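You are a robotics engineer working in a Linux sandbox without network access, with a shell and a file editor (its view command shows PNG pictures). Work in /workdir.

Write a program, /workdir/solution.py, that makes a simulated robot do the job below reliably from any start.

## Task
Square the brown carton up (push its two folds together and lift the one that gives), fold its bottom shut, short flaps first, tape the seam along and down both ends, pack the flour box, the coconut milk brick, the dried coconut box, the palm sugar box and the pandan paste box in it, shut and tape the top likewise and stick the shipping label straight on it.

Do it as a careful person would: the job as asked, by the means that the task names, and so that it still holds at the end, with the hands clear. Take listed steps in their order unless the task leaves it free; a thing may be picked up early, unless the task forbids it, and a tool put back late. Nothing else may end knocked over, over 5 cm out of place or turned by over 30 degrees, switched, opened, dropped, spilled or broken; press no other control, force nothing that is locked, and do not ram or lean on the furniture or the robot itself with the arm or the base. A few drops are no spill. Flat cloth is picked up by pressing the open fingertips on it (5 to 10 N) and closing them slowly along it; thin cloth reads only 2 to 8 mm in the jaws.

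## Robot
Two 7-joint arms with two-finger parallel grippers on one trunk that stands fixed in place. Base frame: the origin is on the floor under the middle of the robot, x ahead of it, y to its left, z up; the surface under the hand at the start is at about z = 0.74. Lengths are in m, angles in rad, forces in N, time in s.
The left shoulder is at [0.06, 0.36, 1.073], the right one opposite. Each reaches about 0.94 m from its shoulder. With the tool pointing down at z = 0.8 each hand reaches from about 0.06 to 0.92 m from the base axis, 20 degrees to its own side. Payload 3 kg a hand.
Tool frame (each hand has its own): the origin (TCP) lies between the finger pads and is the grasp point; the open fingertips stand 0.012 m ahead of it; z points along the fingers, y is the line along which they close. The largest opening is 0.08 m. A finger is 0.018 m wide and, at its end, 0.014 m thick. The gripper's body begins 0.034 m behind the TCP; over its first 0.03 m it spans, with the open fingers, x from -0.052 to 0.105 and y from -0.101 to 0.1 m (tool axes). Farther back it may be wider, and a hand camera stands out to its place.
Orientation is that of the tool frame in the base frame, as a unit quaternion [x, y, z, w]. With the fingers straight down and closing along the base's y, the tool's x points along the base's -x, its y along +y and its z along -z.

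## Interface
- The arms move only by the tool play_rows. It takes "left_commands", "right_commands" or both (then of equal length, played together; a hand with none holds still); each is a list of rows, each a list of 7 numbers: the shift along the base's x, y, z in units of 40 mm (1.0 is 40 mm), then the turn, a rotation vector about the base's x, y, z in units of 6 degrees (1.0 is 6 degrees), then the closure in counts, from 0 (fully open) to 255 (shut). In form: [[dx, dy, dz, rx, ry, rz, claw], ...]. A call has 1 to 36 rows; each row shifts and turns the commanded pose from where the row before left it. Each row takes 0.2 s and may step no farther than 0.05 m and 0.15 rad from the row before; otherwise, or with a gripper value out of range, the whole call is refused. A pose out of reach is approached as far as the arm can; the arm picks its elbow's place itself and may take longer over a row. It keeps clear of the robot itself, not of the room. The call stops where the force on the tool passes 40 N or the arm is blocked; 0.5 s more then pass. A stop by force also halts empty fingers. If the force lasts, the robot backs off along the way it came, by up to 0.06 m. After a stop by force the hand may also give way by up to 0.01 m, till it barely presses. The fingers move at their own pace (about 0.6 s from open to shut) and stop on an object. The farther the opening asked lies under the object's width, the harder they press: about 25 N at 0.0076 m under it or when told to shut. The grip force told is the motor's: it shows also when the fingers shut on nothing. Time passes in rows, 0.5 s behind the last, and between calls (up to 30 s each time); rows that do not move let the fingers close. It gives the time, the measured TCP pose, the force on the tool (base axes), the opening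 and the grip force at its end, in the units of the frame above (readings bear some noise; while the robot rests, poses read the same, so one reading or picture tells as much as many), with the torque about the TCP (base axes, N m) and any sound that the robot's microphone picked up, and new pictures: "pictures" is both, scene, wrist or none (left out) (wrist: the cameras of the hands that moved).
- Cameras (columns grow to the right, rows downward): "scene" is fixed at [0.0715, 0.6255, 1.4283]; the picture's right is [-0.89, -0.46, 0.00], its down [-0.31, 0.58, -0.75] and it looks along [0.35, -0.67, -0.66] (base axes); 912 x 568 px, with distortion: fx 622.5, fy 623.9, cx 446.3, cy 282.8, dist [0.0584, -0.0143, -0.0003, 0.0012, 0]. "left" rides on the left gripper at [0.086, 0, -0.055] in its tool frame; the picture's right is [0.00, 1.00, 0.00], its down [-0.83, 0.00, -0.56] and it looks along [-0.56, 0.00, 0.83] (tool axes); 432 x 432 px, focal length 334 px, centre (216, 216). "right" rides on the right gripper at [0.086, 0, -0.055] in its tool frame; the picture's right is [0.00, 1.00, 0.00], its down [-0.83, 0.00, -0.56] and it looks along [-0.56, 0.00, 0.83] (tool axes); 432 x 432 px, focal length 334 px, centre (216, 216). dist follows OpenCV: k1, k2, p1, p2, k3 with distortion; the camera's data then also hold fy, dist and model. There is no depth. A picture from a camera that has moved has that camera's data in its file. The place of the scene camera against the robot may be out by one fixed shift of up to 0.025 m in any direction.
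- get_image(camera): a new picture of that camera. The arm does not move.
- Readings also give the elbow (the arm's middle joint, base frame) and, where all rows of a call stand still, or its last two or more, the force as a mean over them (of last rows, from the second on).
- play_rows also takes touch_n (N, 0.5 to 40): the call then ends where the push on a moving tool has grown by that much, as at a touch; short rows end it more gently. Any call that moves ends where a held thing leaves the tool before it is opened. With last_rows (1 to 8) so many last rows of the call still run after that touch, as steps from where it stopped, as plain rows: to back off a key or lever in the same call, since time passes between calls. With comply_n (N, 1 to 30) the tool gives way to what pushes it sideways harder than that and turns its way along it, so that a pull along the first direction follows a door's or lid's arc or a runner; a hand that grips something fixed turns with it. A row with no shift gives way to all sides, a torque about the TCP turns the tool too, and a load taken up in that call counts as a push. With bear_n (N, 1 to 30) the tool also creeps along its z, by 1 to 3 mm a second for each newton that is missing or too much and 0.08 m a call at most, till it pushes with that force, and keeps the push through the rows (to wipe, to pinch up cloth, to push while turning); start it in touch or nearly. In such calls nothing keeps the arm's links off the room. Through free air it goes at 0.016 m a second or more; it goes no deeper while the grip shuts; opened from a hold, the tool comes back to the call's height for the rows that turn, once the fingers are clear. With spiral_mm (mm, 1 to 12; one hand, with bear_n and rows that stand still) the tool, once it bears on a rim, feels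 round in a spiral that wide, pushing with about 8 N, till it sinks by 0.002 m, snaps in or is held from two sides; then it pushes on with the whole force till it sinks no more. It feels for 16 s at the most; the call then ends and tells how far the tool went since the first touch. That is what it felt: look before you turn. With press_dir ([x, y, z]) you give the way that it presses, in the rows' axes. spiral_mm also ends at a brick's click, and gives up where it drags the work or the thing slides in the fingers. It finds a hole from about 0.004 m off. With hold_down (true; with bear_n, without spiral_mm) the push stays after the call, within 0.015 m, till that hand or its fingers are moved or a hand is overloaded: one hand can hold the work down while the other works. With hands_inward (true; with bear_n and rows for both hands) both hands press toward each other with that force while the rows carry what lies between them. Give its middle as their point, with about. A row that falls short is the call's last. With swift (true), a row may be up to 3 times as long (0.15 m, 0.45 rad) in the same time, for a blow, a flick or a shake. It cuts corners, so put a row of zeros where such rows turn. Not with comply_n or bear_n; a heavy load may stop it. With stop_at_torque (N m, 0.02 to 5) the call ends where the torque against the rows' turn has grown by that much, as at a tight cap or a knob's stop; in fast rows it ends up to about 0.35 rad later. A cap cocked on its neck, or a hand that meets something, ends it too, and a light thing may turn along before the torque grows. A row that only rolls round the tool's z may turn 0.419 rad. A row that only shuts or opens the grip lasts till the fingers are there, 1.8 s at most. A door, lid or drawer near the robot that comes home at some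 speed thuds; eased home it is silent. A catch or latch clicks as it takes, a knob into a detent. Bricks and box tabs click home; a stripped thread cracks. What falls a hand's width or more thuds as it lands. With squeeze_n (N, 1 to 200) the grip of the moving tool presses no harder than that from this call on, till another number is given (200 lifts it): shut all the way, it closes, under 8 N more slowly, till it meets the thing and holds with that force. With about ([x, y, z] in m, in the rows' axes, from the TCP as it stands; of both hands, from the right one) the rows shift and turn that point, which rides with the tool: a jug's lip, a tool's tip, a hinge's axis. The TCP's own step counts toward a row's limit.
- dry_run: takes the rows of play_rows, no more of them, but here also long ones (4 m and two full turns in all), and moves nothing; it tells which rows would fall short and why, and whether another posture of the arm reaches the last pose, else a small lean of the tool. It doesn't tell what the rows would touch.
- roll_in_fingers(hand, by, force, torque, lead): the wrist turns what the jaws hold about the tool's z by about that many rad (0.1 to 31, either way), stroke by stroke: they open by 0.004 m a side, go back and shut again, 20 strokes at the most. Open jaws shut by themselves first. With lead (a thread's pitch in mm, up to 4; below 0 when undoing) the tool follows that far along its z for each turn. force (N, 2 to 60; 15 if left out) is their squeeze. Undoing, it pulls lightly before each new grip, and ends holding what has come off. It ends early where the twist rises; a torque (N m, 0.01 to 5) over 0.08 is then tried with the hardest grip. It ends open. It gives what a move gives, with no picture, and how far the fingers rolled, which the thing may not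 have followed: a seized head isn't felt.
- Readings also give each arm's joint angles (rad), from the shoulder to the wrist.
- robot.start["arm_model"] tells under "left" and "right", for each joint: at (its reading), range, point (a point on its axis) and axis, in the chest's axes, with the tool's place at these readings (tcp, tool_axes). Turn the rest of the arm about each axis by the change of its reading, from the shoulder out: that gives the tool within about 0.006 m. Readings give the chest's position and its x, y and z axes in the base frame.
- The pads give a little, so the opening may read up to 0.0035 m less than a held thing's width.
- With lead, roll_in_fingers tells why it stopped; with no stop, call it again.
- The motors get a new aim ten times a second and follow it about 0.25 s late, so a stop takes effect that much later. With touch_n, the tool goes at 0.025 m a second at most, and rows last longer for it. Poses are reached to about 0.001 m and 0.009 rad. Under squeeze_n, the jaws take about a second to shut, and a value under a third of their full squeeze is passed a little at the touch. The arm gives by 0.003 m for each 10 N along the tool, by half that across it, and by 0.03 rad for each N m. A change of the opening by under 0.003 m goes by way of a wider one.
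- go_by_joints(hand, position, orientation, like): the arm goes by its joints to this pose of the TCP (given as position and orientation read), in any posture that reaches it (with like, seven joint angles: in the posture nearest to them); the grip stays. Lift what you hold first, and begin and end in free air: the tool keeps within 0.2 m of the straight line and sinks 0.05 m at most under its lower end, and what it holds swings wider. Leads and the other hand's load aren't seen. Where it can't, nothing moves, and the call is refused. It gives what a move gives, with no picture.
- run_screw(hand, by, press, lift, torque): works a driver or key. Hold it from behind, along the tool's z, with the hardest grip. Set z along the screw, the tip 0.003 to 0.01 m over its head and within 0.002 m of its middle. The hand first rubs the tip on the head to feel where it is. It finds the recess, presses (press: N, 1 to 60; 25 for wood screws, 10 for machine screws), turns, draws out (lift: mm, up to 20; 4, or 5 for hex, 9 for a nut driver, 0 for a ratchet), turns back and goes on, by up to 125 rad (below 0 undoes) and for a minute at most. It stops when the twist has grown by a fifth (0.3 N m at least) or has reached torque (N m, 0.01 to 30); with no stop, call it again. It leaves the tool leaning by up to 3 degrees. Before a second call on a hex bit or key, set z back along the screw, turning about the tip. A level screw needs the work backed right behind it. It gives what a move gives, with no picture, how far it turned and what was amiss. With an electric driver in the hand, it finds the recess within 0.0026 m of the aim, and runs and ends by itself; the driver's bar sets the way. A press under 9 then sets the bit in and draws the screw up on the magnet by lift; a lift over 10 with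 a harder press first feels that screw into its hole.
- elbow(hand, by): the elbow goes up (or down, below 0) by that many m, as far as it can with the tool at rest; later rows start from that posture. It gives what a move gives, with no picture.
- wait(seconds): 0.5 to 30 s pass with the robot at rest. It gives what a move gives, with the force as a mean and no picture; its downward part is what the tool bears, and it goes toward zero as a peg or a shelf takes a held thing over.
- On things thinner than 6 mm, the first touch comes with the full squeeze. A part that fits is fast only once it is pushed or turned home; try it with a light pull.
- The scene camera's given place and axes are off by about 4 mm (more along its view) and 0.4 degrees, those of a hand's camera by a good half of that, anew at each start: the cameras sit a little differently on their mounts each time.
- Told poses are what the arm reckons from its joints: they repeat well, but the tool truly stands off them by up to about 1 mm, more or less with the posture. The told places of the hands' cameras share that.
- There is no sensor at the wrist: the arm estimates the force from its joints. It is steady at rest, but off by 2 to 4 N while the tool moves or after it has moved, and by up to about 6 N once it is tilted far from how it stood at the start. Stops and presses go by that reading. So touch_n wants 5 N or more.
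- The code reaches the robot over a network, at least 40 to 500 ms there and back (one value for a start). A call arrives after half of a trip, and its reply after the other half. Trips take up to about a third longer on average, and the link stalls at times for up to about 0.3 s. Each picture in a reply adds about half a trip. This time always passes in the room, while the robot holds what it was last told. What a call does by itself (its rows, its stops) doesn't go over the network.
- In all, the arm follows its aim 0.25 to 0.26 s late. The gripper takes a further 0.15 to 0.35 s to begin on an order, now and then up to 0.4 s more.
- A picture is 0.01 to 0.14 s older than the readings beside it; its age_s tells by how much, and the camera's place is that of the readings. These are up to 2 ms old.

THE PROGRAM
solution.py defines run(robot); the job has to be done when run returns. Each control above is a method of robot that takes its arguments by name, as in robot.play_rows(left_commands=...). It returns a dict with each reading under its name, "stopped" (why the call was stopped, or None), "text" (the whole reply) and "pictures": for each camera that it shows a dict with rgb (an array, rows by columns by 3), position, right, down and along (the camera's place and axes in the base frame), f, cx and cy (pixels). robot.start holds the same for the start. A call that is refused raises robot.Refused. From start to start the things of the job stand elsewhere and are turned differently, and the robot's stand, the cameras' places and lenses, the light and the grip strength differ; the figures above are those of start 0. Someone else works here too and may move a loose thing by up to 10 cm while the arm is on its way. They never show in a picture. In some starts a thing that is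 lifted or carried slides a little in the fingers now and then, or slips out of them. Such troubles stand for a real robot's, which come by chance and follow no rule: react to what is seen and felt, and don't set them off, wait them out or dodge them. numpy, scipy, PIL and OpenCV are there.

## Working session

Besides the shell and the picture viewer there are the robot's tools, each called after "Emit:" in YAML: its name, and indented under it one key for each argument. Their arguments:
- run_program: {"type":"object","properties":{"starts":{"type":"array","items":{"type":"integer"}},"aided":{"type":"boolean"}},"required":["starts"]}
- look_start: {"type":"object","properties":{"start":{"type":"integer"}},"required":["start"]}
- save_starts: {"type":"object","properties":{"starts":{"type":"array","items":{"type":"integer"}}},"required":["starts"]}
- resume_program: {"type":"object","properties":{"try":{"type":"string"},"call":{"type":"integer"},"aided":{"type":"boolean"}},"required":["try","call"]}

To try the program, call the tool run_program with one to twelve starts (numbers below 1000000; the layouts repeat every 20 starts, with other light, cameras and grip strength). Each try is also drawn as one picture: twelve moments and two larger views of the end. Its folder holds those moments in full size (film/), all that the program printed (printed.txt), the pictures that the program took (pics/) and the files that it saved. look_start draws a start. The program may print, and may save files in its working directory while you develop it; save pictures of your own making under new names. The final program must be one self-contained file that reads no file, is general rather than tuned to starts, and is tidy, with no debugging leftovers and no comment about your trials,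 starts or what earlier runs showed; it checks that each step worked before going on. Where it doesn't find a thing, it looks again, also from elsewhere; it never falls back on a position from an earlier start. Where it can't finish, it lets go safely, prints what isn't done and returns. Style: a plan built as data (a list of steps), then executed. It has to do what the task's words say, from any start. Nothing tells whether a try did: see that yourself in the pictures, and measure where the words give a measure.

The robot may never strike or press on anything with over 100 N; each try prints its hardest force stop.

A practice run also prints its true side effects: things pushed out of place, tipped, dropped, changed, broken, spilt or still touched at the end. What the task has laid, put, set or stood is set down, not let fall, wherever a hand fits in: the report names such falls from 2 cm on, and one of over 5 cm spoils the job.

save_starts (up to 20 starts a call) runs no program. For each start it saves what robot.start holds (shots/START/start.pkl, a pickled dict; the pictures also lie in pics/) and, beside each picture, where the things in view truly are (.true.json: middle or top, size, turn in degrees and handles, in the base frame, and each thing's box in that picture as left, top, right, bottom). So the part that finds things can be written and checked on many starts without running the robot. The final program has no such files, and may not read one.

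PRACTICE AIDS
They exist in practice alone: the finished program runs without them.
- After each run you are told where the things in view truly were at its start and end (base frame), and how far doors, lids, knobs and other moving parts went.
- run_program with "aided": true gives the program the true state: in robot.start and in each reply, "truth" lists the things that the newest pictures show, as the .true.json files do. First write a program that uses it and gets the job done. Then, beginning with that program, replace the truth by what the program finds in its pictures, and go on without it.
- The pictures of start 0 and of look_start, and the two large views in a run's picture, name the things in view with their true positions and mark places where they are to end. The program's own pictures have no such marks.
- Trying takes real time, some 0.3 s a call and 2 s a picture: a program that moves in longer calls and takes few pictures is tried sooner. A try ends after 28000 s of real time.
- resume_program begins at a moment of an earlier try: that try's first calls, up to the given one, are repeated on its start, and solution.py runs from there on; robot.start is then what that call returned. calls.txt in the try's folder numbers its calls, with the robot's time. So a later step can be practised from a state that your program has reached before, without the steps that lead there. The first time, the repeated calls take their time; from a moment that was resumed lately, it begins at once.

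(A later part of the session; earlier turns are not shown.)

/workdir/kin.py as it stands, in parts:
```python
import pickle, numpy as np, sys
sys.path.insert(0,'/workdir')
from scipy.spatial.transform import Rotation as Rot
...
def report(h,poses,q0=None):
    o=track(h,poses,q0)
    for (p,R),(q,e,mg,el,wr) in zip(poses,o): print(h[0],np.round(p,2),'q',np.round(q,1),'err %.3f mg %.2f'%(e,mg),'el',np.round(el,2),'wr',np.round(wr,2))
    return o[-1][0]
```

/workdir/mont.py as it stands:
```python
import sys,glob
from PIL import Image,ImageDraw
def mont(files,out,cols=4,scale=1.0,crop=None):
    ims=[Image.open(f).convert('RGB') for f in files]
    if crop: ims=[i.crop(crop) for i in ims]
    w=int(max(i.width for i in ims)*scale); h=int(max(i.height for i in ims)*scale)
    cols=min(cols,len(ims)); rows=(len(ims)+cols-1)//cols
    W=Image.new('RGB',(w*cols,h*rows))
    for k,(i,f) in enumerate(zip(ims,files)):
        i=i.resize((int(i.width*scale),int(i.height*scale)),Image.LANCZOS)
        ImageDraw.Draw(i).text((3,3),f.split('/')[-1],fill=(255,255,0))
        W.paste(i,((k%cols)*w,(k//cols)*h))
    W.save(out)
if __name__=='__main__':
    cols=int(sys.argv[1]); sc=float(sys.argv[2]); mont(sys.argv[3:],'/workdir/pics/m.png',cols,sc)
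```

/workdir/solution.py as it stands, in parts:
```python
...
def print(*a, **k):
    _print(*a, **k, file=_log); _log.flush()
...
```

```bash
cd /workdir
cat > src/core.py <<'E'
import math

import cv2
import numpy as np
from scipy.spatial.transform import Rotation as Rot

A = np.array
UP = A([0., 0., 1.])
HANDS = ('left', 'right')
DOWN = A([[-1., 0., 0.], [0., 1., 0.], [0., 0., -1.]])
TIP = 0.012                                   # fingertips ahead of the TCP
CAM_AT = A([0.086, 0., -0.055])               # hand camera in the tool frame
CAM_AXES = np.column_stack([[0, 1, 0], [-0.828, 0, -0.5607], [-0.5607, 0, 0.828]])


class Trouble(Exception):
    """A step did not work out."""


def sd(deg):
    return np.sin(np.radians(deg))


def cd(deg):
    return np.cos(np.radians(deg))


def unit(v):
    v = A(v, float)
    return v / np.linalg.norm(v)


def turn(axis, deg):
    return Rot.from_rotvec(unit(axis) * math.radians(deg)).as_matrix()


def heading(deg):
    return A([cd(deg), sd(deg), 0.])


def bearing(v):
    return math.degrees(math.atan2(v[1], v[0]))


def wrap(deg, period=360.):
    return (deg + period / 2) % period - period / 2


def tool(z, camera):
    """Tool orientation with the fingers along z and the camera on the given side."""
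    z = unit(z)
    x = unit(A(camera, float) - z * (A(camera, float) @ z))
    return np.column_stack([x, np.cross(z, x), z])


def view_pose(eye, target, right=(0, 1, 0)):
    """Tool pose that puts the hand's camera at eye, looking at target."""
    along = unit(A(target) - A(eye))
    r = unit(A(right, float) - along * (A(right, float) @ along))
    R = Rot.from_matrix(np.column_stack([r, np.cross(along, r), along]) @ CAM_AXES.T).as_matrix()
    return A(eye) - R @ CAM_AT, R


def claw(opening):
    return int(round(np.clip(255 * (1 - opening / 0.08), 0, 255)))


class Arms:
    """Absolute-pose moves on top of play_rows; keeps the commanded pose of each hand."""

    def __init__(self, robot):
        self.robot = robot
        self.last = robot.start
        self.p, self.R, self.c = {}, {}, {}
        for h in HANDS:
            self.sync(h)
            self.c[h] = 255 if self.last[h + '_finger_force'] > 3 else claw(self.width(h))

    def pos(self, h):
        return A(self.last[h + '_position'], float)

    def rot(self, h):
        return Rot.from_quat(self.last[h + '_orientation']).as_matrix()

    def force(self, h):
        return A(self.last[h + '_ft_force'], float)

    def width(self, h):
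        return self.last[h + '_gripper_width']

    def sync(self, h):
        self.p[h], self.R[h] = self.pos(h), self.rot(h)

    def _interpolate(self, paths, step, spin):
        """Poses and closures row by row; a waypoint is (position, orientation[, closure])."""
        now = {h: (self.p[h], self.R[h], self.c[h]) for h in paths}
        rows = []
        for k in range(len(next(iter(paths.values())))):
            legs, n = {}, 1
            for h, path in paths.items():
                p0, R0, c0 = now[h]
                w = path[k]
                p = p0 if w[0] is None else A(w[0], float)
                R = R0 if w[1] is None else w[1]
                c = w[2] if len(w) > 2 else c0
                rv = Rot.from_matrix(R @ R0.T).as_rotvec()
                n = max(n, math.ceil(np.linalg.norm(p - p0) / step - 1e-6), math.ceil(np.linalg.norm(rv) / spin - 1e-6))
                legs[h], now[h] = (p0, p - p0, R0, rv, c), (p, R, c)
            for i in range(1, n + 1):
                rows.append({h: (p0 + d * i / n, Rot.from_rotvec(rv * i / n).as_matrix() @ R0, c)
                             for h, (p0, d, R0, rv, c) in legs.items()})
        return rows

    def _commands(self, rows):
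        out = {}
        for h in rows[0]:
            p0, R0, out[h + '_commands'] = self.p[h], self.R[h], []
            for row in rows:
                p, R, c = row[h]
                rv = Rot.from_matrix(R @ R0.T).as_rotvec()
                out[h + '_commands'].append([*map(float, (p - p0) / 0.04), *map(float, np.degrees(rv) / 6), int(c)])
                p0, R0 = p, R
        return out

    def path(self, left=None, right=None, step=0.04, spin=0.13, hold=0, pictures=None, **options):
        """Follows the waypoints; returns why it was stopped, or None."""
        paths = {h: v for h, v in (('left', left), ('right', right)) if v is not None}
        rows = self._interpolate(paths, step, spin)
        rows += rows[-1:] * hold
        while rows:
            chunk, rows = rows[:36], rows[36:]
            extra = {'pictures': pictures} if pictures and not rows else {}
            self.last = self.robot.play_rows(**self._commands(chunk), **extra, **options)
            why = self.last['stopped']
            for h in paths:
                self.p[h], self.R[h], self.c[h] = chunk[-1][h]
            if why:
                for h in paths if 'left the tool' in why or 'as was asked' in why else HANDS:
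                    self.sync(h)
                note('STOPPED', why)
                return why
            for h in paths:
                if options.get('bear_n') or options.get('comply_n') or 'short' in self.last['text']:
                    self.sync(h)
            if 'short' in self.last['text']:
                note('SHORT', [l for l in self.last['text'].split('\n') if 'short' in l])
        return None

    def go(self, h, p=None, R=None, c=None, **kw):
        return self.path(**{h: [(p, R) if c is None else (p, R, c)]}, **kw)

    def by(self, h, d, **kw):
        return self.go(h, self.p[h] + A(d), **kw)

    def grip(self, h, c, **kw):
        return self.go(h, None, None, c, **kw)

    def wait(self, seconds):
        self.last = self.robot.wait(seconds=seconds)

    def picture(self, camera):
        reply = self.robot.get_image(camera=camera)
        if 'left_position' in reply:
            self.last = reply
        return reply['pictures'][camera]
E
cat > src/dev.py <<'E'
_log = open('log.txt', 'w')
def note(*a):
    print(*a, file=_log); _log.flush()
f3 = lambda v, n=0: " ".join(f"{x:.{n}f}" for x in v)
def show(b, tag='', hands=HANDS):
    o = f"[{tag}] t={b.last.get('clock')}"
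    for h in hands:
        e = np.degrees(Rot.from_matrix(b.rot(h) @ b.R[h].T).magnitude())
        o += f" | {h[0].upper()} {f3(b.pos(h)*1000)} e {f3((b.pos(h)-b.p[h])*1000)} {e:.1f}d F {f3(b.force(h),0)} w {b.width(h)*1000:.1f}"
    note(o)
def joints(b, h): note('    q', h, f3(b.last[h+'_joint angles'], 2), 'elbow', f3(b.last[h+'_elbow'], 2))
def T(b, name):
    l = [t for t in b.last.get('truth', []) if t['name'] == name]
    return l[0] if l else None
def true_carton(b, pic=True, tag=''):
    """centre and axes [el, ew, eh] from the truth"""
    if pic: b.picture('scene')
    side = {'front': (0, 0.0868), 'back': (0, -0.0868), 'left': (-0.1218, 0), 'right': (0.1218, 0)}
    X, Y, o = [], [], ''
    for t in sorted(b.last.get('truth', []), key=lambda t: t['name'][::-1]):
        w = t['name'].split()
        if w[:2] != ['brown', 'carton'] or w[-1] == 'inside': continue
        if len(w) == 2: X.append([*side['front'], 0]); Y.append(t['centre']); continue
        if w[2] not in side: note('??', t); continue
        if w[3] == 'wall': X.append([*side[w[2]], 0]); Y.append(t['centre'])
        else:
            X.append([*side[w[2]], (0.051 if w[2] in ('front', 'back') else 0.047) * (1 if w[3] == 'top' else -1)]); Y.append(t['pivot'])
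        o += f" {w[2][0]}{w[3][0].upper()}={t['now']:.0f}"
    X, Y = A(X), A(Y)
    if len(X) < 3: note('   carton?', o); return None
    R = Rot.align_vectors(Y - Y.mean(0), X - X.mean(0))[0].as_matrix(); c = Y.mean(0) - R @ X.mean(0)
    note(f"   {tag} C {f3(c*1000)} yaw {bearing(R[:,0]):.1f} eh {f3(R[:,2],2)} res {np.abs(X@R.T+c-Y).max()*1000:.0f}{o}")
    return c, R
E
cat > src/square.py <<'E'
TABLE = 0.74
LENGTH, WIDTH, BOARD = 0.24, 0.17, 0.0035     # carton: hinge to hinge, and its board
FLAP = 0.086
RIM = 0.051                                   # hinges of the long flaps from the middle
SHORT_RIM = 0.047                             # hinges of the short flaps


def open_flat(b, c, u, shift):
    """Pushes the folds together, lifts the right one and swings the walls past upright."""
    v = np.cross(UP, u)
    z = u * sd(8) - UP * cd(8)
    R = tool(z, -u)
    left = c - u * (LENGTH / 2 + 0.013) + UP * 0.003 - z * TIP
    right = c + u * (LENGTH / 2 + WIDTH + 0.015) + UP * 0.005 - z * TIP
    b.path(left=[(left + UP * 0.12, R, 110)], right=[(right + UP * 0.12, R, 110)])
    b.path(left=[(left + UP * 0.01, R)], right=[(right + UP * 0.01, R)], step=0.03)
    b.path(left=[(left, R)], right=[(right, R)], step=0.004, hold=1)
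    b.by('right', -u * 0.03, step=0.002, touch_n=7)
    edge = A([0.009, 0, 0.006])
    fold = b.p['right'] + R @ edge
    b.by('right', -u * 0.005, step=0.002)
    b.by('right', UP * 0.012, step=0.003)
    b.by('right', -u * 0.012, step=0.002, hold=2)
    heel = A([-0.009, 0, 0.012])
    foot = left + R @ heel

    def pusher(a, s):
        lean = np.interp(a, [10, 60, 120], [-8, -5, 0])
        Ra = tool(-u * sd(lean) - UP * cd(lean), -u)
        return fold + u * (s - 0.003 + WIDTH * (cd(a) - cd(2))) + UP * WIDTH * (sd(a) - sd(2)) - Ra @ edge, Ra

    def stop(a, s):
        lean = np.interp(a, [10, 50], [8, 20])
        Ra = tool(u * sd(lean) - UP * cd(lean), -u)
        back = max(0, 0.020 - 0.066 * cd(a) / sd(a))
        return foot + UP * 0.018 * (sd(lean) - sd(8)) + u * (s - back) - Ra @ heel, Ra

    swing = [(a, np.interp(a, [30, 90], [0, shift])) for a in range(13, 107, 3)]
    b.path(right=[pusher(*w) for w in swing], left=[stop(*w) for w in swing])
    b.wait(20)
    swing = range(103, 38, -3)
    b.path(right=[pusher(a, shift) for a in swing], left=[stop(max(a, 60), shift) for a in swing])
    b.by('right', u * 0.03 + UP * 0.05)
    return lambda a: stop(max(a, 60), shift)


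def overfold(b, c, u, a0, stop):
    """Takes the raised fold between the fingers and sets the creases well past square."""
    v = np.cross(UP, u)
    gap = 0.034

    def vee(a, out=0., lift=0.):
        mid = u * cd(a / 2) + UP * sd(a / 2)
        corner = c + u * (LENGTH / 2 + WIDTH * cd(a)) + UP * (BOARD + WIDTH * sd(a)) + mid * BOARD / sd(a / 2)
        return corner - mid * (gap / 2 * cd(a / 2) / sd(a / 2) - TIP - out) + UP * lift, tool(-mid, -v)

    def swing(start, end, lift, with_stop):
        angles = list(np.linspace(start, end, int(abs(end - start) / 3) + 1)[1:])
        while angles:
            why = b.path(right=[vee(a, 0, lift(a)) for a in angles], left=[stop(a) for a in angles] if with_stop else None)
            if not why:
                break
            if 'left the tool' not in why:
                raise Trouble('the carton jammed while it was squared')
            near = int(np.argmin([np.linalg.norm(vee(a)[0] - b.pos('right')) for a in angles]))
            angles = angles[near + 1:]

    b.go('right', *vee(a0, 0.07), claw(gap))
    b.go('right', *vee(a0, 0.002), step=0.01)
    swing(a0, 112, lambda a: np.interp(a, [100, 112], [0.002, 0]), True); show(b, 112)
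    b.by('left', -u * 0.02 + UP * 0.03, step=0.01)
    b.by('left', -u * 0.10 + UP * 0.15)
    swing(112, 133, lambda a: 0, False); show(b, 133)
    b.wait(30)
    swing(133, 82, lambda a: np.interp(a, [85, 105], [0.012, 0]), False)
    b.go('right', *vee(82, 0.06, 0.012))


def quarter_turn(b, c, u, sense, lowest, c_end, u_end, grip_at=A([0., 0., 0.])):
    """Clamps the short walls between the hands and rolls the carton by a right angle about its length."""
    reach = LENGTH / 2 + BOARD + 0.0143
    out = np.cross(UP, u)

    def hands(centre, axis, roll, gap):
        spin = turn(axis, sense * (roll - 45))
        at = centre + turn(axis, sense * roll) @ turn(UP, bearing(axis) - bearing(u)) @ grip_at
        return {h: (at + s * axis * (reach + gap), spin @ tool(-s * axis - UP, s * axis - UP))
                for h, s in (('left', -1), ('right', 1))}

    def move(states, **kw):
        poses = [hands(*s) for s in states]
        return b.path(**{h: [(*q[h], claw(0.06)) for q in poses] for h in HANDS}, **kw)

    high = TABLE + 0.185
    move([(c + UP * 0.12, u, 0, 0.03), (c, u, 0, 0.02)]); show(b, 'around')
    move([(c, u, 0, -0.003)], step=0.004, hold=3); show(b, 'clamp')
    top, top_end = A([*c[:2], high]), A([*c_end[:2], high])
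    move([(top, u, 0, -0.003)], step=0.02)
    yaw = wrap(bearing(u_end) - bearing(u))
    move([(top + (top_end - top) * k, turn(UP, yaw * k) @ u, 90 * k, -0.003) for k in np.linspace(0, 1, 19)[1:]], hold=3); show(b, 'turned')
    end = A([*c_end[:2], TABLE + lowest + 0.001])
    move([(end + UP * 0.01, u_end, 90, -0.003)], step=0.02)
    move([(end, u_end, 90, -0.003)], step=0.003, hold=3); show(b, 'down')
    move([(end, u_end, 90, 0.004)], step=0.002)
    move([(end, u_end, 90, 0.04), (end + UP * 0.1, u_end, 90, 0.06)], step=0.02)
E
cat > mk.sh <<'E'
#!/bin/bash
cd /workdir; cat src/core.py src/dev.py $(cat src/PARTS) "$@" > solution.py
E
echo src/square.py > src/PARTS
cat > exp/c1.py <<'E'
def run(robot):
    b = Arms(robot)
    t = T(b, 'brown carton'); c = A(t['centre']); c[2] = TABLE; u = heading(t['yaw'])
    stop = open_flat(b, c, u, 0.085); true_carton(b)
    w = T(b, 'brown carton left wall') or T(b, 'brown carton right wall')
    overfold(b, c + u*0.085, u, w['now'], stop)
    c, R = true_carton(b); u = unit(R[:, 0] * [1, 1, 0])
    quarter_turn(b, c, u, -1, RIM + FLAP, c, heading(-90)); joints(b, 'left'); joints(b, 'right')
    true_carton(b)
E
./mk.sh exp/c1.py; python3 - <<'E'
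import sys; sys.path.insert(0,'/workdir')
exec(open('/workdir/src/core.py').read()); from kin import report
np.set_printoptions(suppress=True,linewidth=200)
u=A([0,-1.,0])
print(turn(u,-90)@A([-1,0,0]))
for X in (0.38,0.6):
  for h,s in (('left',-1),('right',1)):
    report(h,[(A([X,-0.12,z])+s*u*0.14, turn(u,-(r-45))@tool(-s*u-UP,s*u-UP)) for r,z in ((0,0.83),(45,0.92),(90,0.88))])
E
```

```text
[-0.  0.  1.]
l [0.38 0.02 0.83] q [ 0.5  0.6  0.2  2.9 -0.2 -0.6 -1.2] err 0.293 mg 0.00 el [0.27 0.23 1.29] wr [0.21 0.24 0.9 ]
l [0.38 0.02 0.92] q [-0.9  0.8  1.3  2.7 -0.9 -0.1 -0.5] err 0.000 mg 0.32 el [0.27 0.49 1.29] wr [0.34 0.22 1.01]
l [0.38 0.02 0.88] q [-0.9  1.2  1.3  2.5 -0.3  0.6 -0.7] err 0.000 mg 0.52 el [0.31 0.55 1.16] wr [0.41 0.21 0.99]
r [ 0.38 -0.26  0.83] q [ 0.3  0.1 -0.3  2.9  2.1  1.  -3.6] err 0.096 mg 0.00 el [ 0.17 -0.35  1.38] wr [ 0.29 -0.36  1.01]
r [ 0.38 -0.26  0.92] q [ 0.3 -0.3 -0.3  2.9  1.   0.9 -2.4] err 0.000 mg 0.15 el [ 0.05 -0.39  1.4 ] wr [ 0.32 -0.36  1.11]
r [ 0.38 -0.26  0.88] q [ 0.2  0.2 -0.3  2.5  0.8  1.4 -1.9] err 0.000 mg 0.52 el [ 0.2  -0.35  1.37] wr [ 0.44 -0.39  1.06]
l [0.6  0.02 0.83] q [-0.4  1.1  0.8  2.2 -0.3 -0.6 -1.8] err 0.020 mg 0.00 el [0.37 0.41 1.17] wr [0.43 0.15 0.88]
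l [0.6  0.02 0.92] q [-0.6  0.8  1.1  2.1  0.   0.3 -1.4] err 0.000 mg 0.89 el [0.31 0.45 1.26] wr [0.51 0.18 1.05]
l [0.6  0.02 0.88] q [-0.4  1.   0.9  1.7  0.3  1.1 -1.1] err 0.000 mg 0.72 el [0.36 0.41 1.2 ] wr [0.63 0.2  1.02]
r [ 0.6  -0.26  0.83] q [-1.2  1.2  1.   2.4 -0.7 -0.2 -1.9] err 0.000 mg 0.36 el [ 0.23 -0.63  1.13] wr [ 0.42 -0.38  0.89]
r [ 0.6  -0.26  0.92] q [-1.3  0.9  1.3  2.2 -0.2  0.7 -1.5] err 0.000 mg 0.79 el [ 0.21 -0.59  1.24] wr [ 0.51 -0.41  1.06]
r [ 0.6  -0.26  0.88] q [-0.9  1.   0.9  1.8  0.1  1.4 -1.2] err 0.000 mg 0.76 el [ 0.3  -0.53  1.21] wr [ 0.63 -0.43  1.03]
```

Emit:
run_program:
  starts: [4]
  aided: true

```text
start 4: the program ran to its end; ended at 132 s after 31 calls; force stops 1, the hardest at 40 N; side effects: none; picture: runs/019_start4/film.png
truly, at the start (base frame, m): brown carton middle [0.518, -0.103, 0.742], turned -90.0 degrees; flour box middle [0.556, 0.106, 0.76], turned 20.0 degrees; brown carton inside top [0.473, -0.103, 0.828], turned -90.0 degrees; coconut milk brick middle [0.492, 0.274, 0.758], turned -14.0 degrees; dried coconut box middle [0.75, 0.028, 0.759], turned -112.0 degrees; palm sugar box middle [0.741, -0.165, 0.757], turned 2.0 degrees; pandan paste box middle [0.663, 0.21, 0.757], turned -151.0 degrees; shipping label middle [0.79, 0.185, 0.815], turned -59.0 degrees; wooden pusher middle [0.603, 0.325, 0.781], turned -90.0 degrees; brown carton back top flap middle [0.612, -0.273, 0.752], turned to 0.0 degrees (shut 90.0, open 0.0); brown carton front top flap middle [0.612, -0.103, 0.742], turned to 0.0 degrees (shut 90.0, open 0.0); brown carton back wall middle [0.518, -0.273, 0.752], turned to 178.0 degrees (shut 90.0, open 0.0); brown carton left top flap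 middle [0.608, -0.068, 0.749], turned to 0.0 degrees (shut 90.0, open 0.0); crank handle middle [0.49, 0.376, 0.753], turned 0.0 degrees; carton leaflet middle [0.932, -0.185, 0.873], turned -90.0 degrees; brown carton left wall middle [0.518, -0.068, 0.749], turned to 2.0 degrees (shut 90.0, open 0.0)
truly, at the end (base frame, m): brown carton middle [0.432, -0.189, 0.876], turned -89.0 degrees; flour box middle [0.582, 0.085, 0.76], turned 44.0 degrees; coconut milk brick middle [0.492, 0.274, 0.758], turned -14.0 degrees; dried coconut box middle [0.75, 0.028, 0.759], turned -112.0 degrees; palm sugar box middle [0.741, -0.165, 0.757], turned 2.0 degrees; pandan paste box middle [0.663, 0.21, 0.757], turned -151.0 degrees; shipping label middle [0.79, 0.185, 0.815], turned -59.0 degrees; brown carton right bottom flap middle [0.519, -0.311, 0.966], turned to 0.0 degrees (shut 90.0, open 0.0); brown carton left bottom flap middle [0.517, -0.067, 0.966], turned to -0.0 degrees (shut 90.0, open 0.0); brown carton right wall middle [0.52, -0.311, 0.876], turned to 89.5 degrees (shut 90.0, open 0.0); brown carton left wall middle [0.517, -0.067, 0.876], turned to 89.5 degrees (shut 90.0, open 0.0); brown carton right top flap middle [0.519, -0.311, 0.787], turned to 0.0 degrees (shut 90.0, open 0.0); brown carton left top flap middle [0.517, -0.067, 0.787], turned to -0.0 degrees (shut 90.0, open 0.0); brown carton back bottom flap middle [0.605, -0.189, 0.97], turned to 0.0 degrees (shut 90.0, open 0.0); brown carton front bottom flap middle [0.432, -0.189, 0.97], turned to 0.1 degrees (shut 90.0, open 0.0); brown carton back wall middle [0.605, -0.189, 0.876], turned to 90.5 degrees (shut 90.0, open 0.0)
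truly, parts that move: brown carton back top flap turns from 90 (shut) to 0 (open) degrees: 0 at the start, 0 to 0.9 on the way, 0.9 at the end; brown carton front top flap turns from 90 (shut) to 0 (open) degrees: 0 at the start, 0 to 0.2 on the way, 0.1 at the end; brown carton back wall turns from 90 (shut) to 0 (open) degrees: 178 at the start, 66.7 to 178 on the way, 90.5 at the end; brown carton left top flap turns from 90 (shut) to 0 (open) degrees: 0 at the start, 0 to 0 on the way, -0 at the end; brown carton left wall turns from 90 (shut) to 0 (open) degrees: 2 at the start, 2 to 113.3 on the way, 89.5 at the end; brown carton left bottom flap turns from 90 (shut) to 0 (open) degrees: 0 at the start, 0 to 0 on the way, -0 at the end; brown carton back bottom flap turns from 90 (shut) to 0 (open) degrees: 0 at the start, 0 to 0 on the way, 0 at the end; brown carton front bottom flap turns from 90 (shut) to 0 (open) degrees: 0 at the start, 0 to 0.1 on the way, 0.1 at the end
```

```bash
cd /workdir; ./lg 260
```

```text
STOPPED stopped in row 10 (right hand): the force on the tool changed by as much as was asked
STOPPED stopped in row 17 (right hand): the force on the tool passed its limit at 40 N (the readings are from after the stop)
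    C 519 -227 801 yaw -90.0 eh 1.00 -0.00 0.00 res 27 bW=124 lW=56 bB=0 lB=0 fB=0 bT=0 lT=0 fT=0
[112] t=61.0 | L 518 -4 755 e 0 1 -1 0.2d F -1 -1 0 w 46.0 | R 518 -247 906 e 0 0 1 0.2d F -1 -4 3 w 34.0
[133] t=67.2 | L 517 115 936 e -1 -0 -1 0.2d F 0 -2 1 w 46.0 | R 517 -195 876 e -1 0 0 0.3d F -0 -3 1 w 33.6
    C 519 -189 828 yaw -89.8 eh 1.00 0.00 -0.00 res 1 bB=0 rB=0 bT=0 lT=-0 fT=0
[around] t=112.7 | L 518 -31 828 e -1 0 -1 0.2d F 1 -1 1 w 60.0 | R 519 -348 828 e -1 -1 -1 0.3d F -2 -4 0 w 59.6
[clamp] t=115.4 | L 519 -51 828 e 0 3 -1 0.2d F 0 6 -1 w 60.0 | R 519 -328 828 e -1 -4 -1 0.2d F -1 -10 -2 w 59.8
[turned] t=122.6 | L 518 -51 924 e -1 3 -1 0.3d F 0 5 -0 w 60.0 | R 520 -328 924 e 0 -4 -1 0.3d F 2 -9 -1 w 59.8
[down] t=126.2 | L 519 -51 878 e -1 3 0 0.5d F -1 6 6 w 59.8 | R 520 -328 879 e 0 -5 1 0.2d F -1 -10 4 w 59.6
    q left -0.82 1.36 1.46 2.02 -0.36 0.99 -0.50 elbow 0.33 0.53 1.13
    q right 0.60 0.67 -1.08 1.87 0.87 2.07 -2.00 elbow 0.29 -0.29 1.30
    C 518 -189 876 yaw -89.6 eh -0.00 0.00 -1.00 res 1 bW=90 lW=90 rW=90 bB=0 lB=-0 rB=0 fB=0 lT=-0
```

```bash
cd /workdir; head -14 runs/019_start4/calls.txt | tr '\n' ';'; ls runs/019_start4/film runs/019_start4; python3 mont.py 3 0.6 $(ls runs/019_start4/film/* | head -6)
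```

```text
1 3.4 s play_rows;2 5.2 s play_rows;3 6.9 s play_rows;4 9.8 s play_rows;5 11.4 s play_rows;6 13.2 s play_rows;7 15.7 s play_rows;8 23.1 s play_rows;9 44.0 s wait;10 48.1 s play_rows;11 49.5 s play_rows;12 49.9 s get_image;13 54.1 s play_rows;14 56.4 s play_rows;runs/019_start4:
calls.txt
film
film.png
log.txt
pics
printed.txt
solution.py

runs/019_start4/film:
00_0s.png
01_5s.png
02_23s.png
03_44s.png
04_50s.png
05_56s.png
06_98s.png
07_104s.png
08_113s.png
09_123s.png
10_132s.png
11_132s.png
```

View /workdir/pics/m.png

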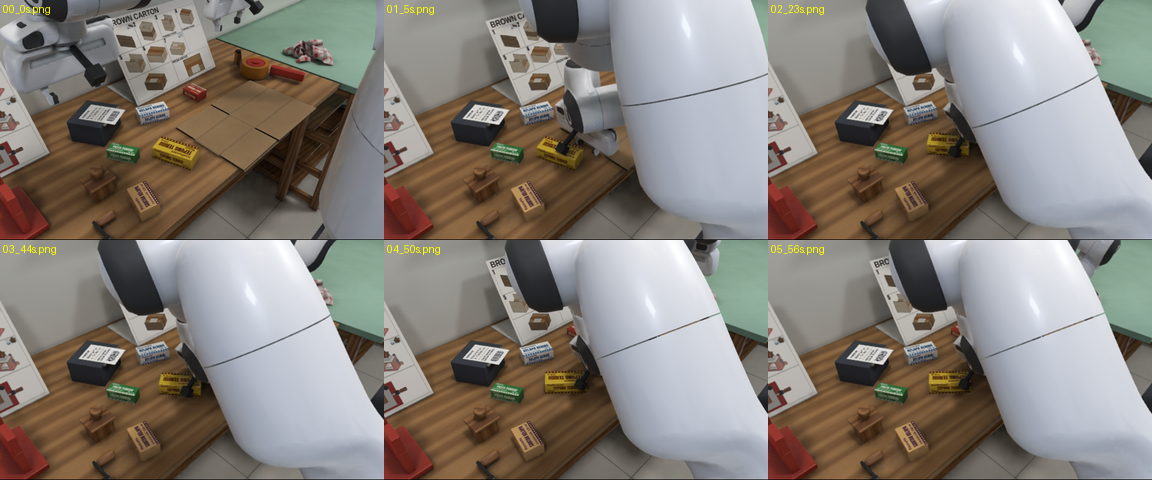

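```bash
cd /workdir; cat > exp/c2.py <<'E'
def run(robot):
    b = Arms(robot); show(b)
    u = heading(-90); p0 = b.p['right'].copy(); l0 = b.p['left'].copy()
    edge = A([0.009, 0, 0.006]); k0 = p0 + b.R['right'] @ edge
    def pusher(a):
        lean = np.interp(a, [10, 60, 120], [-8, -5, 0]); Ra = tool(-u * sd(lean) - UP * cd(lean), -u)
        return k0 + u * WIDTH * (cd(a) - cd(106)) + UP * WIDTH * (sd(a) - sd(106)) - Ra @ edge, Ra
    back = lambda a: max(0, 0.020 - 0.066 * cd(a) / sd(a))
    for a in range(97, 40, -9):
        aa = (a+6, a+3, a)
        b.path(right=[pusher(x) for x in aa], left=[(l0 + u*(back(106) - back(max(x, 60))), None) for x in aa], pictures='wrist'); show(b, a); joints(b, 'right'); true_carton(b, False)
E
./mk.sh exp/c2.py
```

```text
(no output)
```

Emit:
resume_program:
  try: "runs/019_start4"
  call: 9
  aided: true

```text
start 4: the program ran to its end; ended at 58 s after 7 calls; force stops 1, the hardest at 40 N; side effects: kit carton right is still touched; kit carton back is still touched; kit carton left is still touched; picture: runs/020_start4/film.png
truly, at the start (base frame, m): brown carton middle [0.518, -0.103, 0.742], turned -90.0 degrees; flour box middle [0.556, 0.106, 0.76], turned 20.0 degrees; brown carton inside top [0.473, -0.103, 0.828], turned -90.0 degrees; coconut milk brick middle [0.492, 0.274, 0.758], turned -14.0 degrees; dried coconut box middle [0.75, 0.028, 0.759], turned -112.0 degrees; palm sugar box middle [0.741, -0.165, 0.757], turned 2.0 degrees; pandan paste box middle [0.663, 0.21, 0.757], turned -151.0 degrees; shipping label middle [0.79, 0.185, 0.815], turned -59.0 degrees; wooden pusher middle [0.603, 0.325, 0.781], turned -90.0 degrees; brown carton back top flap middle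 [0.612, -0.273, 0.752], turned to 0.0 degrees (shut 90.0, open 0.0); brown carton front top flap middle [0.612, -0.103, 0.742], turned to 0.0 degrees (shut 90.0, open 0.0); brown carton back wall middle [0.518, -0.273, 0.752], turned to 178.0 degrees (shut 90.0, open 0.0); brown carton left top flap middle [0.608, -0.068, 0.749], turned to 0.0 degrees (shut 90.0, open 0.0); crank handle middle [0.49, 0.376, 0.753], turned 0.0 degrees; carton leaflet middle [0.932, -0.185, 0.873], turned -90.0 degrees; brown carton left wall middle [0.518, -0.068, 0.749], turned to 2.0 degrees (shut 90.0, open 0.0)
truly, at the end (base frame, m): brown carton middle [0.517, -0.18, 0.742], turned -90.0 degrees; flour box middle [0.578, 0.062, 0.76], turned 47.0 degrees; coconut milk brick middle [0.492, 0.274, 0.758], turned -14.0 degrees; dried coconut box middle [0.75, 0.028, 0.759], turned -112.0 degrees; palm sugar box middle [0.741, -0.165, 0.757], turned 2.0 degrees; pandan paste box middle [0.663, 0.21, 0.757], turned -151.0 degrees; shipping label middle [0.79, 0.185, 0.815], turned -59.0 degrees; brown carton left wall middle [0.517, -0.121, 0.802], turned to 42.3 degrees (shut 90.0, open 0.0); brown carton left top flap middle [0.607, -0.121, 0.802], turned to 0.0 degrees (shut 90.0, open 0.0); brown carton left bottom flap middle [0.427, -0.122, 0.802], turned to 0.0 degrees (shut 90.0, open 0.0); brown carton back wall middle [0.518, -0.305, 0.86], turned to 137.7 degrees (shut 90.0, open 0.0); brown carton back top flap middle [0.612, -0.305, 0.86], turned to 0.0 degrees (shut 90.0, open 0.0); brown carton back bottom flap middle [0.424, -0.306, 0.86], turned to 0.0 degrees (shut 90.0, open 0.0); brown carton front bottom flap middle [0.424, -0.18, 0.742], turned to 0.1 degrees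 (shut 90.0, open 0.0); red checked napkin middle [0.605, -0.764, 0.763], its own corners [[0.605, -0.669, 0.741], [0.705, -0.727, 0.741], [0.635, -0.814, 0.744], [0.515, -0.748, 0.741]], 19% lying open; wooden pusher middle [0.603, 0.325, 0.781], turned -90.0 degrees
truly, parts that move: brown carton back top flap turns from 90 (shut) to 0 (open) degrees: 0 at the start, 0 to 0 on the way, 0 at the end; brown carton front top flap turns from 90 (shut) to 0 (open) degrees: 0 at the start, 0 to 0.2 on the way, 0.2 at the end; brown carton back wall turns from 90 (shut) to 0 (open) degrees: 178 at the start, 66.7 to 178 on the way, 137.7 at the end; brown carton left top flap turns from 90 (shut) to 0 (open) degrees: 0 at the start, 0 to 0 on the way, 0 at the end; brown carton left wall turns from 90 (shut) to 0 (open) degrees: 2 at the start, 2 to 113.3 on the way, 42.3 at the end; brown carton left bottom flap turns from 90 (shut) to 0 (open) degrees: 0 at the start, 0 to 0 on the way, 0 at the end; brown carton back bottom flap turns from 90 (shut) to 0 (open) degrees: 0 at the start, 0 to 0 on the way, 0 at the end; brown carton front bottom flap turns from 90 (shut) to 0 (open) degrees: 0 at the start, 0 to 0.1 on the way, 0.1 at the end
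```

```bash
cd /workdir; ./lg 200; python3 mont.py 4 0.8 $(ls runs/020*/pics/*right.png | tail -4)
```

```text
[] t=44.0 | L 518 -10 756 e 0 0 0 0.0d F -1 2 -1 w 46.0 | R 518 -260 914 e 0 0 0 0.0d F -1 -2 0 w 46.0
[97] t=45.5 | L 518 -20 757 e -0 0 1 0.5d F -1 -1 -1 w 46.0 | R 518 -285 921 e -0 1 2 0.4d F -2 2 3 w 46.0
    q right 0.24 0.00 -0.07 2.50 -0.04 0.64 1.77 elbow 0.14 -0.35 1.39
    C 518 -173 826 yaw -90.0 eh 1.00 0.00 0.00 res 18 bW=76 lW=104 bB=0 lB=0 rB=-0 bT=0 lT=0 rT=-0
[88] t=47.5 | L 519 -31 757 e 0 -0 1 0.5d F -0 -1 1 w 46.0 | R 518 -312 925 e -0 1 5 0.7d F -4 2 10 w 46.0
    q right 0.21 -0.02 -0.10 2.51 -0.06 0.65 1.72 elbow 0.14 -0.35 1.39
    C 518 -190 830 yaw -89.9 eh 1.00 0.00 -0.00 res 4 bW=85 lW=95 bB=0 lB=0 fB=0 bT=0 lT=0 fT=0
[79] t=49.5 | L 518 -42 757 e -0 -0 1 0.4d F 0 -0 1 w 46.0 | R 519 -338 925 e 0 0 8 0.5d F -5 1 15 w 46.0
    q right 0.18 -0.02 -0.12 2.52 -0.09 0.65 1.70 elbow 0.14 -0.36 1.39
    C 518 -204 827 yaw -90.0 eh 1.00 -0.00 0.00 res 3 bW=94 lW=86 bB=0 lB=0 fB=0 bT=0 lT=0 fT=0
[70] t=51.5 | L 518 -49 757 e -0 -0 1 0.4d F -1 -1 1 w 46.0 | R 519 -366 921 e 1 -1 10 0.5d F -6 -4 22 w 46.0
    q right 0.15 -0.01 -0.15 2.52 -0.12 0.63 1.66 elbow 0.14 -0.36 1.39
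    C 518 -217 821 yaw -89.9 eh 1.00 0.00 -0.00 res 11 bW=104 lW=76 bB=0 lB=0 fB=0 bT=0 lT=0 fT=0
STOPPED stopped in row 3 (right hand): the force on the tool passed its limit at 40 N (the readings are from after the stop)
[61] t=53.8 | L 518 -49 757 e 0 0 0 0.0d F -1 0 1 w 46.0 | R 519 -390 907 e 0 0 0 0.0d F -1 1 1 w 46.0
    q right 0.12 0.02 -0.17 2.53 -0.13 0.59 1.62 elbow 0.15 -0.36 1.39
    C 518 -221 808 yaw -89.6 eh 1.00 0.01 0.00 res 23 bW=118 lW=62 bB=0 lB=0 fB=0 bT=0 lT=0 fT=0
[52] t=55.9 | L 519 -48 757 e 0 1 1 0.1d F 1 2 2 w 46.0 | R 519 -413 890 e 1 -2 5 0.1d F -2 -7 12 w 46.0
    q right 0.10 0.07 -0.20 2.53 -0.16 0.54 1.60 elbow 0.16 -0.37 1.38
    C 518 -230 796 yaw -89.7 eh 1.00 0.00 -0.00 res 31 bW=128 lW=52 bB=0 lB=0 fB=0 bT=0 lT=0 fT=0
[43] t=57.8 | L 519 -47 757 e 1 1 1 0.1d F -1 4 4 w 46.0 | R 519 -433 871 e 1 -3 4 0.2d F -1 -7 8 w 46.0
    q right 0.08 0.13 -0.22 2.53 -0.17 0.48 1.58 elbow 0.18 -0.37 1.38
    C 518 -238 782 yaw -89.7 eh 1.00 0.00 -0.00 res 38 bW=138 lW=42 bB=0 lB=0 fB=0 bT=0 lT=0 fT=0
```

View /workdir/pics/m.png

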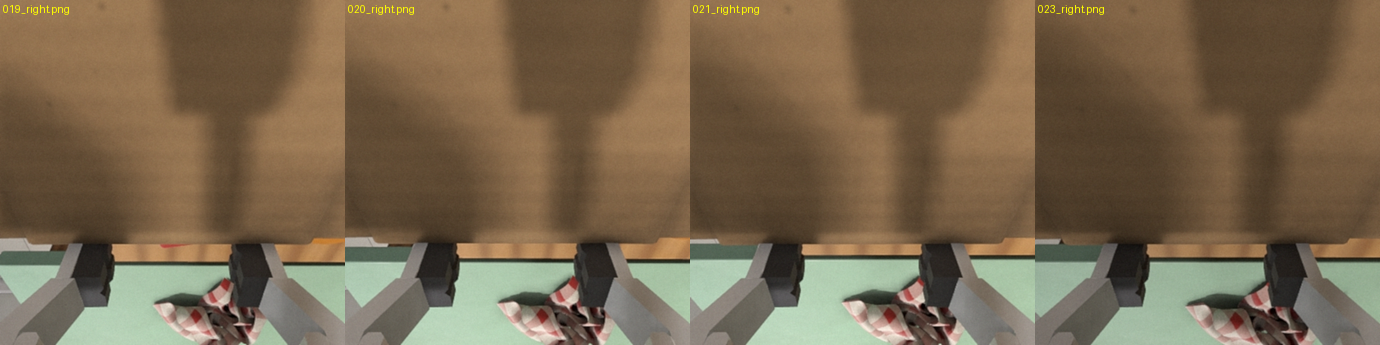

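```bash
cd /workdir
cat > exp/c3.py <<'E'
def run(robot):
    b = Arms(robot)
    c, R = true_carton(b); u = unit(R[:, 0] * [1, 1, 0]); g = 25
    hinge = c + UP * SHORT_RIM
    def hands(inward, height):
        out = {}
        for h, s in (('left', -1), ('right', 1)):
            Rt = tool(-s * u * cd(g) - UP * sd(g), -UP)
            tip = hinge + s * u * (LENGTH / 2 - inward) + UP * height
            out[h] = (tip - Rt @ A([0.009, 0, TIP]), Rt, claw(0.03))
        return out
    def move(states, **kw):
        q = [hands(*s) for s in states]; b.path(**{h: [x[h] for x in q] for h in HANDS}, **kw)
    move([(-0.06, 0.08), (-0.02, 0.04)]); show(b); joints(b, 'left'); joints(b, 'right')
    move([(0.012, 0.04)], step=0.006, hold=2); show(b); true_carton(b)
    move([(0.03, 0.03)], step=0.006, hold=2); show(b); true_carton(b)
    move([(0.03, 0.015)], step=0.004, hold=2); show(b); true_carton(b)
    move([(0.03, 0.0035)], step=0.004, hold=2); show(b); true_carton(b)
    for T in (0.5, 10, 30, 30):
        b.wait(T)
        move([(0.03, 0.04), (-0.02, 0.06)], step=0.01, hold=2); note(T); true_carton(b)
        move([(0.03, 0.04), (0.03, 0.0035)], step=0.006, hold=2); show(b); true_carton(b)
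E
./mk.sh exp/c3.py
```

```text
(no output)
```

Emit:
resume_program:
  try: "runs/019_start4"
  call: 31
  aided: true

```text
start 4: the program ran to its end; ended at 259 s after 30 calls; force stops 1, the hardest at 40 N; side effects: kit carton left bottom is still touched; kit carton right bottom is still touched; picture: runs/021_start4/film.png
truly, at the start (base frame, m): brown carton middle [0.518, -0.103, 0.742], turned -90.0 degrees; flour box middle [0.556, 0.106, 0.76], turned 20.0 degrees; brown carton inside top [0.473, -0.103, 0.828], turned -90.0 degrees; coconut milk brick middle [0.492, 0.274, 0.758], turned -14.0 degrees; dried coconut box middle [0.75, 0.028, 0.759], turned -112.0 degrees; palm sugar box middle [0.741, -0.165, 0.757], turned 2.0 degrees; pandan paste box middle [0.663, 0.21, 0.757], turned -151.0 degrees; shipping label middle [0.79, 0.185, 0.815], turned -59.0 degrees; wooden pusher middle [0.603, 0.325, 0.781], turned -90.0 degrees; brown carton back top flap middle [0.612, -0.273, 0.752], turned to 0.0 degrees (shut 90.0, open 0.0); brown carton front top flap middle [0.612, -0.103, 0.742], turned to 0.0 degrees (shut 90.0, open 0.0); brown carton back wall middle [0.518, -0.273, 0.752], turned to 178.0 degrees (shut 90.0, open 0.0); brown carton left top flap middle [0.608, -0.068, 0.749], turned to 0.0 degrees (shut 90.0, open 0.0); crank handle middle [0.49, 0.376, 0.753], turned 0.0 degrees; carton leaflet middle [0.932, -0.185, 0.873], turned -90.0 degrees; brown carton left wall middle [0.518, -0.068, 0.749], turned to 2.0 degrees (shut 90.0, open 0.0)
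truly, at the end (base frame, m): brown carton middle [0.431, -0.191, 0.876], turned -89.0 degrees; flour box middle [0.582, 0.085, 0.76], turned 44.0 degrees; brown carton inside top [0.518, -0.189, 0.921], turned -89.0 degrees; pandan paste box middle [0.663, 0.21, 0.757], turned -151.0 degrees; brown carton right bottom flap middle [0.52, -0.27, 0.927], turned to 85.3 degrees (shut 90.0, open 0.0); brown carton left bottom flap middle [0.516, -0.112, 0.926], turned to 85.9 degrees (shut 90.0, open 0.0); brown carton left wall middle [0.517, -0.069, 0.876], turned to 88.9 degrees (shut 90.0, open 0.0); brown carton right wall middle [0.52, -0.313, 0.876], turned to 88.9 degrees (shut 90.0, open 0.0); brown carton back bottom flap middle [0.605, -0.191, 0.97], turned to 0.0 degrees (shut 90.0, open 0.0); brown carton front bottom flap middle [0.431, -0.191, 0.97], turned to 0.1 degrees (shut 90.0, open 0.0); brown carton back wall middle [0.605, -0.191, 0.876], turned to 91.1 degrees (shut 90.0, open 0.0); brown carton left top flap middle [0.517, -0.069, 0.787], turned to -0.0 degrees (shut 90.0, open 0.0); brown carton front top flap middle [0.432, -0.191, 0.783], turned to 0.9 degrees (shut 90.0, open 0.0); red tape gun middle [0.651, -0.477, 0.769], turned 12.0 degrees; carton leaflet middle [0.932, -0.185, 0.873], turned -90.0 degrees
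truly, parts that move: brown carton back top flap turns from 90 (shut) to 0 (open) degrees: 0 at the start, 0 to 1.2 on the way, 0.6 at the end; brown carton front top flap turns from 90 (shut) to 0 (open) degrees: 0 at the start, 0 to 1 on the way, 0.9 at the end; brown carton back wall turns from 90 (shut) to 0 (open) degrees: 178 at the start, 46.9 to 178 on the way, 91.1 at the end; brown carton left top flap turns from 90 (shut) to 0 (open) degrees: 0 at the start, 0 to 0 on the way, -0 at the end; brown carton left wall turns from 90 (shut) to 0 (open) degrees: 2 at the start, 2 to 133.1 on the way, 88.9 at the end; brown carton left bottom flap turns from 90 (shut) to 0 (open) degrees: 0 at the start, 0 to 85.9 on the way, 85.9 at the end; brown carton right top flap turns from 90 (shut) to 0 (open) degrees: -0 at the start, -0 to -0 on the way, 0 at the end; brown carton right bottom flap turns from 90 (shut) to 0 (open) degrees: -0 at the start, -0 to 85.5 on the way, 85.3 at the end
```

```bash
cd /workdir; ./lg 200
```

```text
    C 518 -189 876 yaw -89.6 eh 0.00 0.00 -1.00 res 1 lW=90 rW=90 bB=0 lB=-0 rB=0 fB=0 lT=-0 rT=0
[] t=135.6 | L 517 -41 975 e -0 1 -1 0.3d F 1 -1 -1 w 29.9 | R 520 -336 976 e 1 -1 0 0.3d F -0 -5 0 w 29.7
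    q left -0.79 1.33 1.33 2.29 -0.81 0.14 -0.77 elbow 0.34 0.53 1.13
    q right 0.78 0.32 -1.15 2.31 1.22 1.66 -2.59 elbow 0.21 -0.32 1.36
[] t=138.1 | L 518 -71 976 e 1 3 -1 0.3d F 1 5 -1 w 29.9 | R 520 -307 977 e 1 -3 1 0.5d F -1 -10 -2 w 29.7
    C 519 -192 880 yaw -90.0 eh 0.00 -0.01 -1.00 res 1 bW=90 lW=90 rW=90 bB=0 lB=20 rB=23 fB=0 lT=-0
[] t=140.9 | L 518 -89 966 e 1 3 -0 0.3d F -0 8 1 w 29.9 | R 520 -290 968 e 1 -4 2 0.4d F -1 -9 2 w 29.7
    C 519 -194 876 yaw -89.8 eh 0.00 -0.00 -1.00 res 1 bW=90 lW=90 rW=90 bB=0 lB=41 rB=49 fB=0 bT=1 lT=-0 rT=0
[] t=143.8 | L 517 -92 955 e -0 0 3 0.6d F 1 -0 9 w 29.9 | R 520 -286 954 e 1 0 2 0.6d F 0 -2 8 w 29.7
    C 519 -194 876 yaw -89.8 eh 0.00 -0.00 -1.00 res 1 bW=90 lW=90 rW=90 bB=0 lB=60 rB=68 fB=0 bT=1 lT=-0 rT=0
[] t=146.5 | L 517 -92 942 e -0 -0 3 0.6d F 0 -3 8 w 29.9 | R 520 -286 942 e 1 0 2 0.5d F 0 -3 6 w 29.7
    C 519 -194 876 yaw -89.8 eh -0.00 -0.00 -1.00 res 1 bW=90 lW=90 rW=90 bB=0 lB=82 rB=84 fB=0 bT=1 lT=-0 rT=0 fT=1
0.5
    C 519 -193 876 yaw -89.8 eh 0.00 0.00 -1.00 res 1 bW=91 lW=89 rW=89 bB=0 lB=45 rB=46 fB=0 bT=1 lT=-0 rT=0 fT=1
[] t=157.2 | L 517 -93 942 e -1 -1 2 0.5d F 1 -2 6 w 29.9 | R 520 -286 941 e 1 -0 1 0.3d F -1 -5 6 w 29.7
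    C 519 -193 876 yaw -89.9 eh 0.00 -0.00 -1.00 res 1 bW=91 lW=89 rW=89 bB=0 lB=84 rB=85 fB=0 bT=1 lT=-0 rT=0
10
    C 519 -192 876 yaw -89.5 eh 0.00 0.00 -1.00 res 1 bW=91 lW=89 rW=89 bB=0 lB=50 rB=50 fB=0 bT=1 lT=-0 rT=0 fT=1
[] t=177.4 | L 516 -93 941 e -2 -1 1 0.4d F 0 -1 6 w 29.9 | R 521 -286 941 e 2 0 1 0.4d F -0 -4 3 w 29.4
    C 518 -192 876 yaw -89.7 eh 0.00 -0.00 -1.00 res 1 bW=91 lW=89 rW=89 bB=0 lB=84 rB=86 fB=0 bT=1 lT=-0 rT=0
30
    C 518 -192 876 yaw -89.7 eh -0.00 -0.00 -1.00 res 1 bW=91 lW=89 rW=89 bB=0 lB=50 rB=50 fB=0 bT=1 lT=-0 rT=0 fT=1
[] t=217.6 | L 516 -93 941 e -2 -2 1 0.3d F 1 -2 5 w 29.9 | R 522 -285 942 e 3 1 2 0.4d F 0 -3 3 w 29.7
    C 518 -191 876 yaw -89.7 eh 0.00 -0.00 -1.00 res 1 bW=91 lW=89 rW=89 bB=0 lB=86 rB=85 fB=0 bT=1 lT=-0 rT=0
30
    C 518 -191 876 yaw -89.5 eh -0.00 -0.00 -1.00 res 1 bW=91 lW=89 rW=89 bB=0 lB=50 rB=50 fB=0 bT=1 lT=-0 rT=0 fT=1
[] t=257.9 | L 515 -94 941 e -3 -2 1 0.4d F 1 -1 6 w 29.9 | R 522 -284 941 e 3 2 1 0.4d F -0 -2 5 w 29.7
    C 518 -191 876 yaw -89.5 eh 0.00 -0.00 -1.00 res 1 bW=91 lW=89 rW=89 bB=0 lB=86 rB=85 fB=0 bT=1 lT=-0 rT=0
```

```bash
cd /workdir; tail -7 runs/021_start4/calls.txt | tr '\n' ';'; cat > exp/c4.py <<'E'
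def run(robot):
    b = Arms(robot)
    c, R = true_carton(b); u = unit(R[:, 0] * [1, 1, 0]); w = np.cross(UP, u); g = 25
    b.path(**{h: [(b.p[h] + s*u*0.03 + UP*0.12, None)] for h, s in (('left', -1), ('right', 1))})
    hinge = c + UP * RIM
    def hands(inward, height, lift=0):
        out = {}
        for h, s in (('left', -1), ('right', 1)):
            Rt = tool(-s * w * sd(g) - UP * cd(g), -w)
            tip = hinge + s * w * (WIDTH / 2 - inward) + UP * height + s*u*0.01
            out[h] = (tip - Rt @ A([0, 0, TIP]), Rt, claw(0.04))
        return out
    def move(states, **kw):
        q = [hands(*s) for s in states]; b.path(**{h: [x[h] for x in q] for h in HANDS}, **kw)
    q = hands(-0.03, 0.13)
    b.go('right', *q['right']); b.go('left', *q['left'])
    move([(-0.025, 0.06)]); show(b); joints(b, 'left'); joints(b, 'right'); true_carton(b)
    for i, hh in ((-0.005, 0.06), (0.005, 0.058), (0.02, 0.05), (0.035, 0.035), (0.04, 0.018), (0.04, 0.004)):
        move([(i, hh)], step=0.004, hold=2); show(b); true_carton(b)
E
./mk.sh exp/c4.py
```

```text
55 217.6 s play_rows;56 218.1 s get_image;57 249.3 s wait;58 252.6 s play_rows;59 253.1 s get_image;60 257.9 s play_rows;61 258.3 s get_image;
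```

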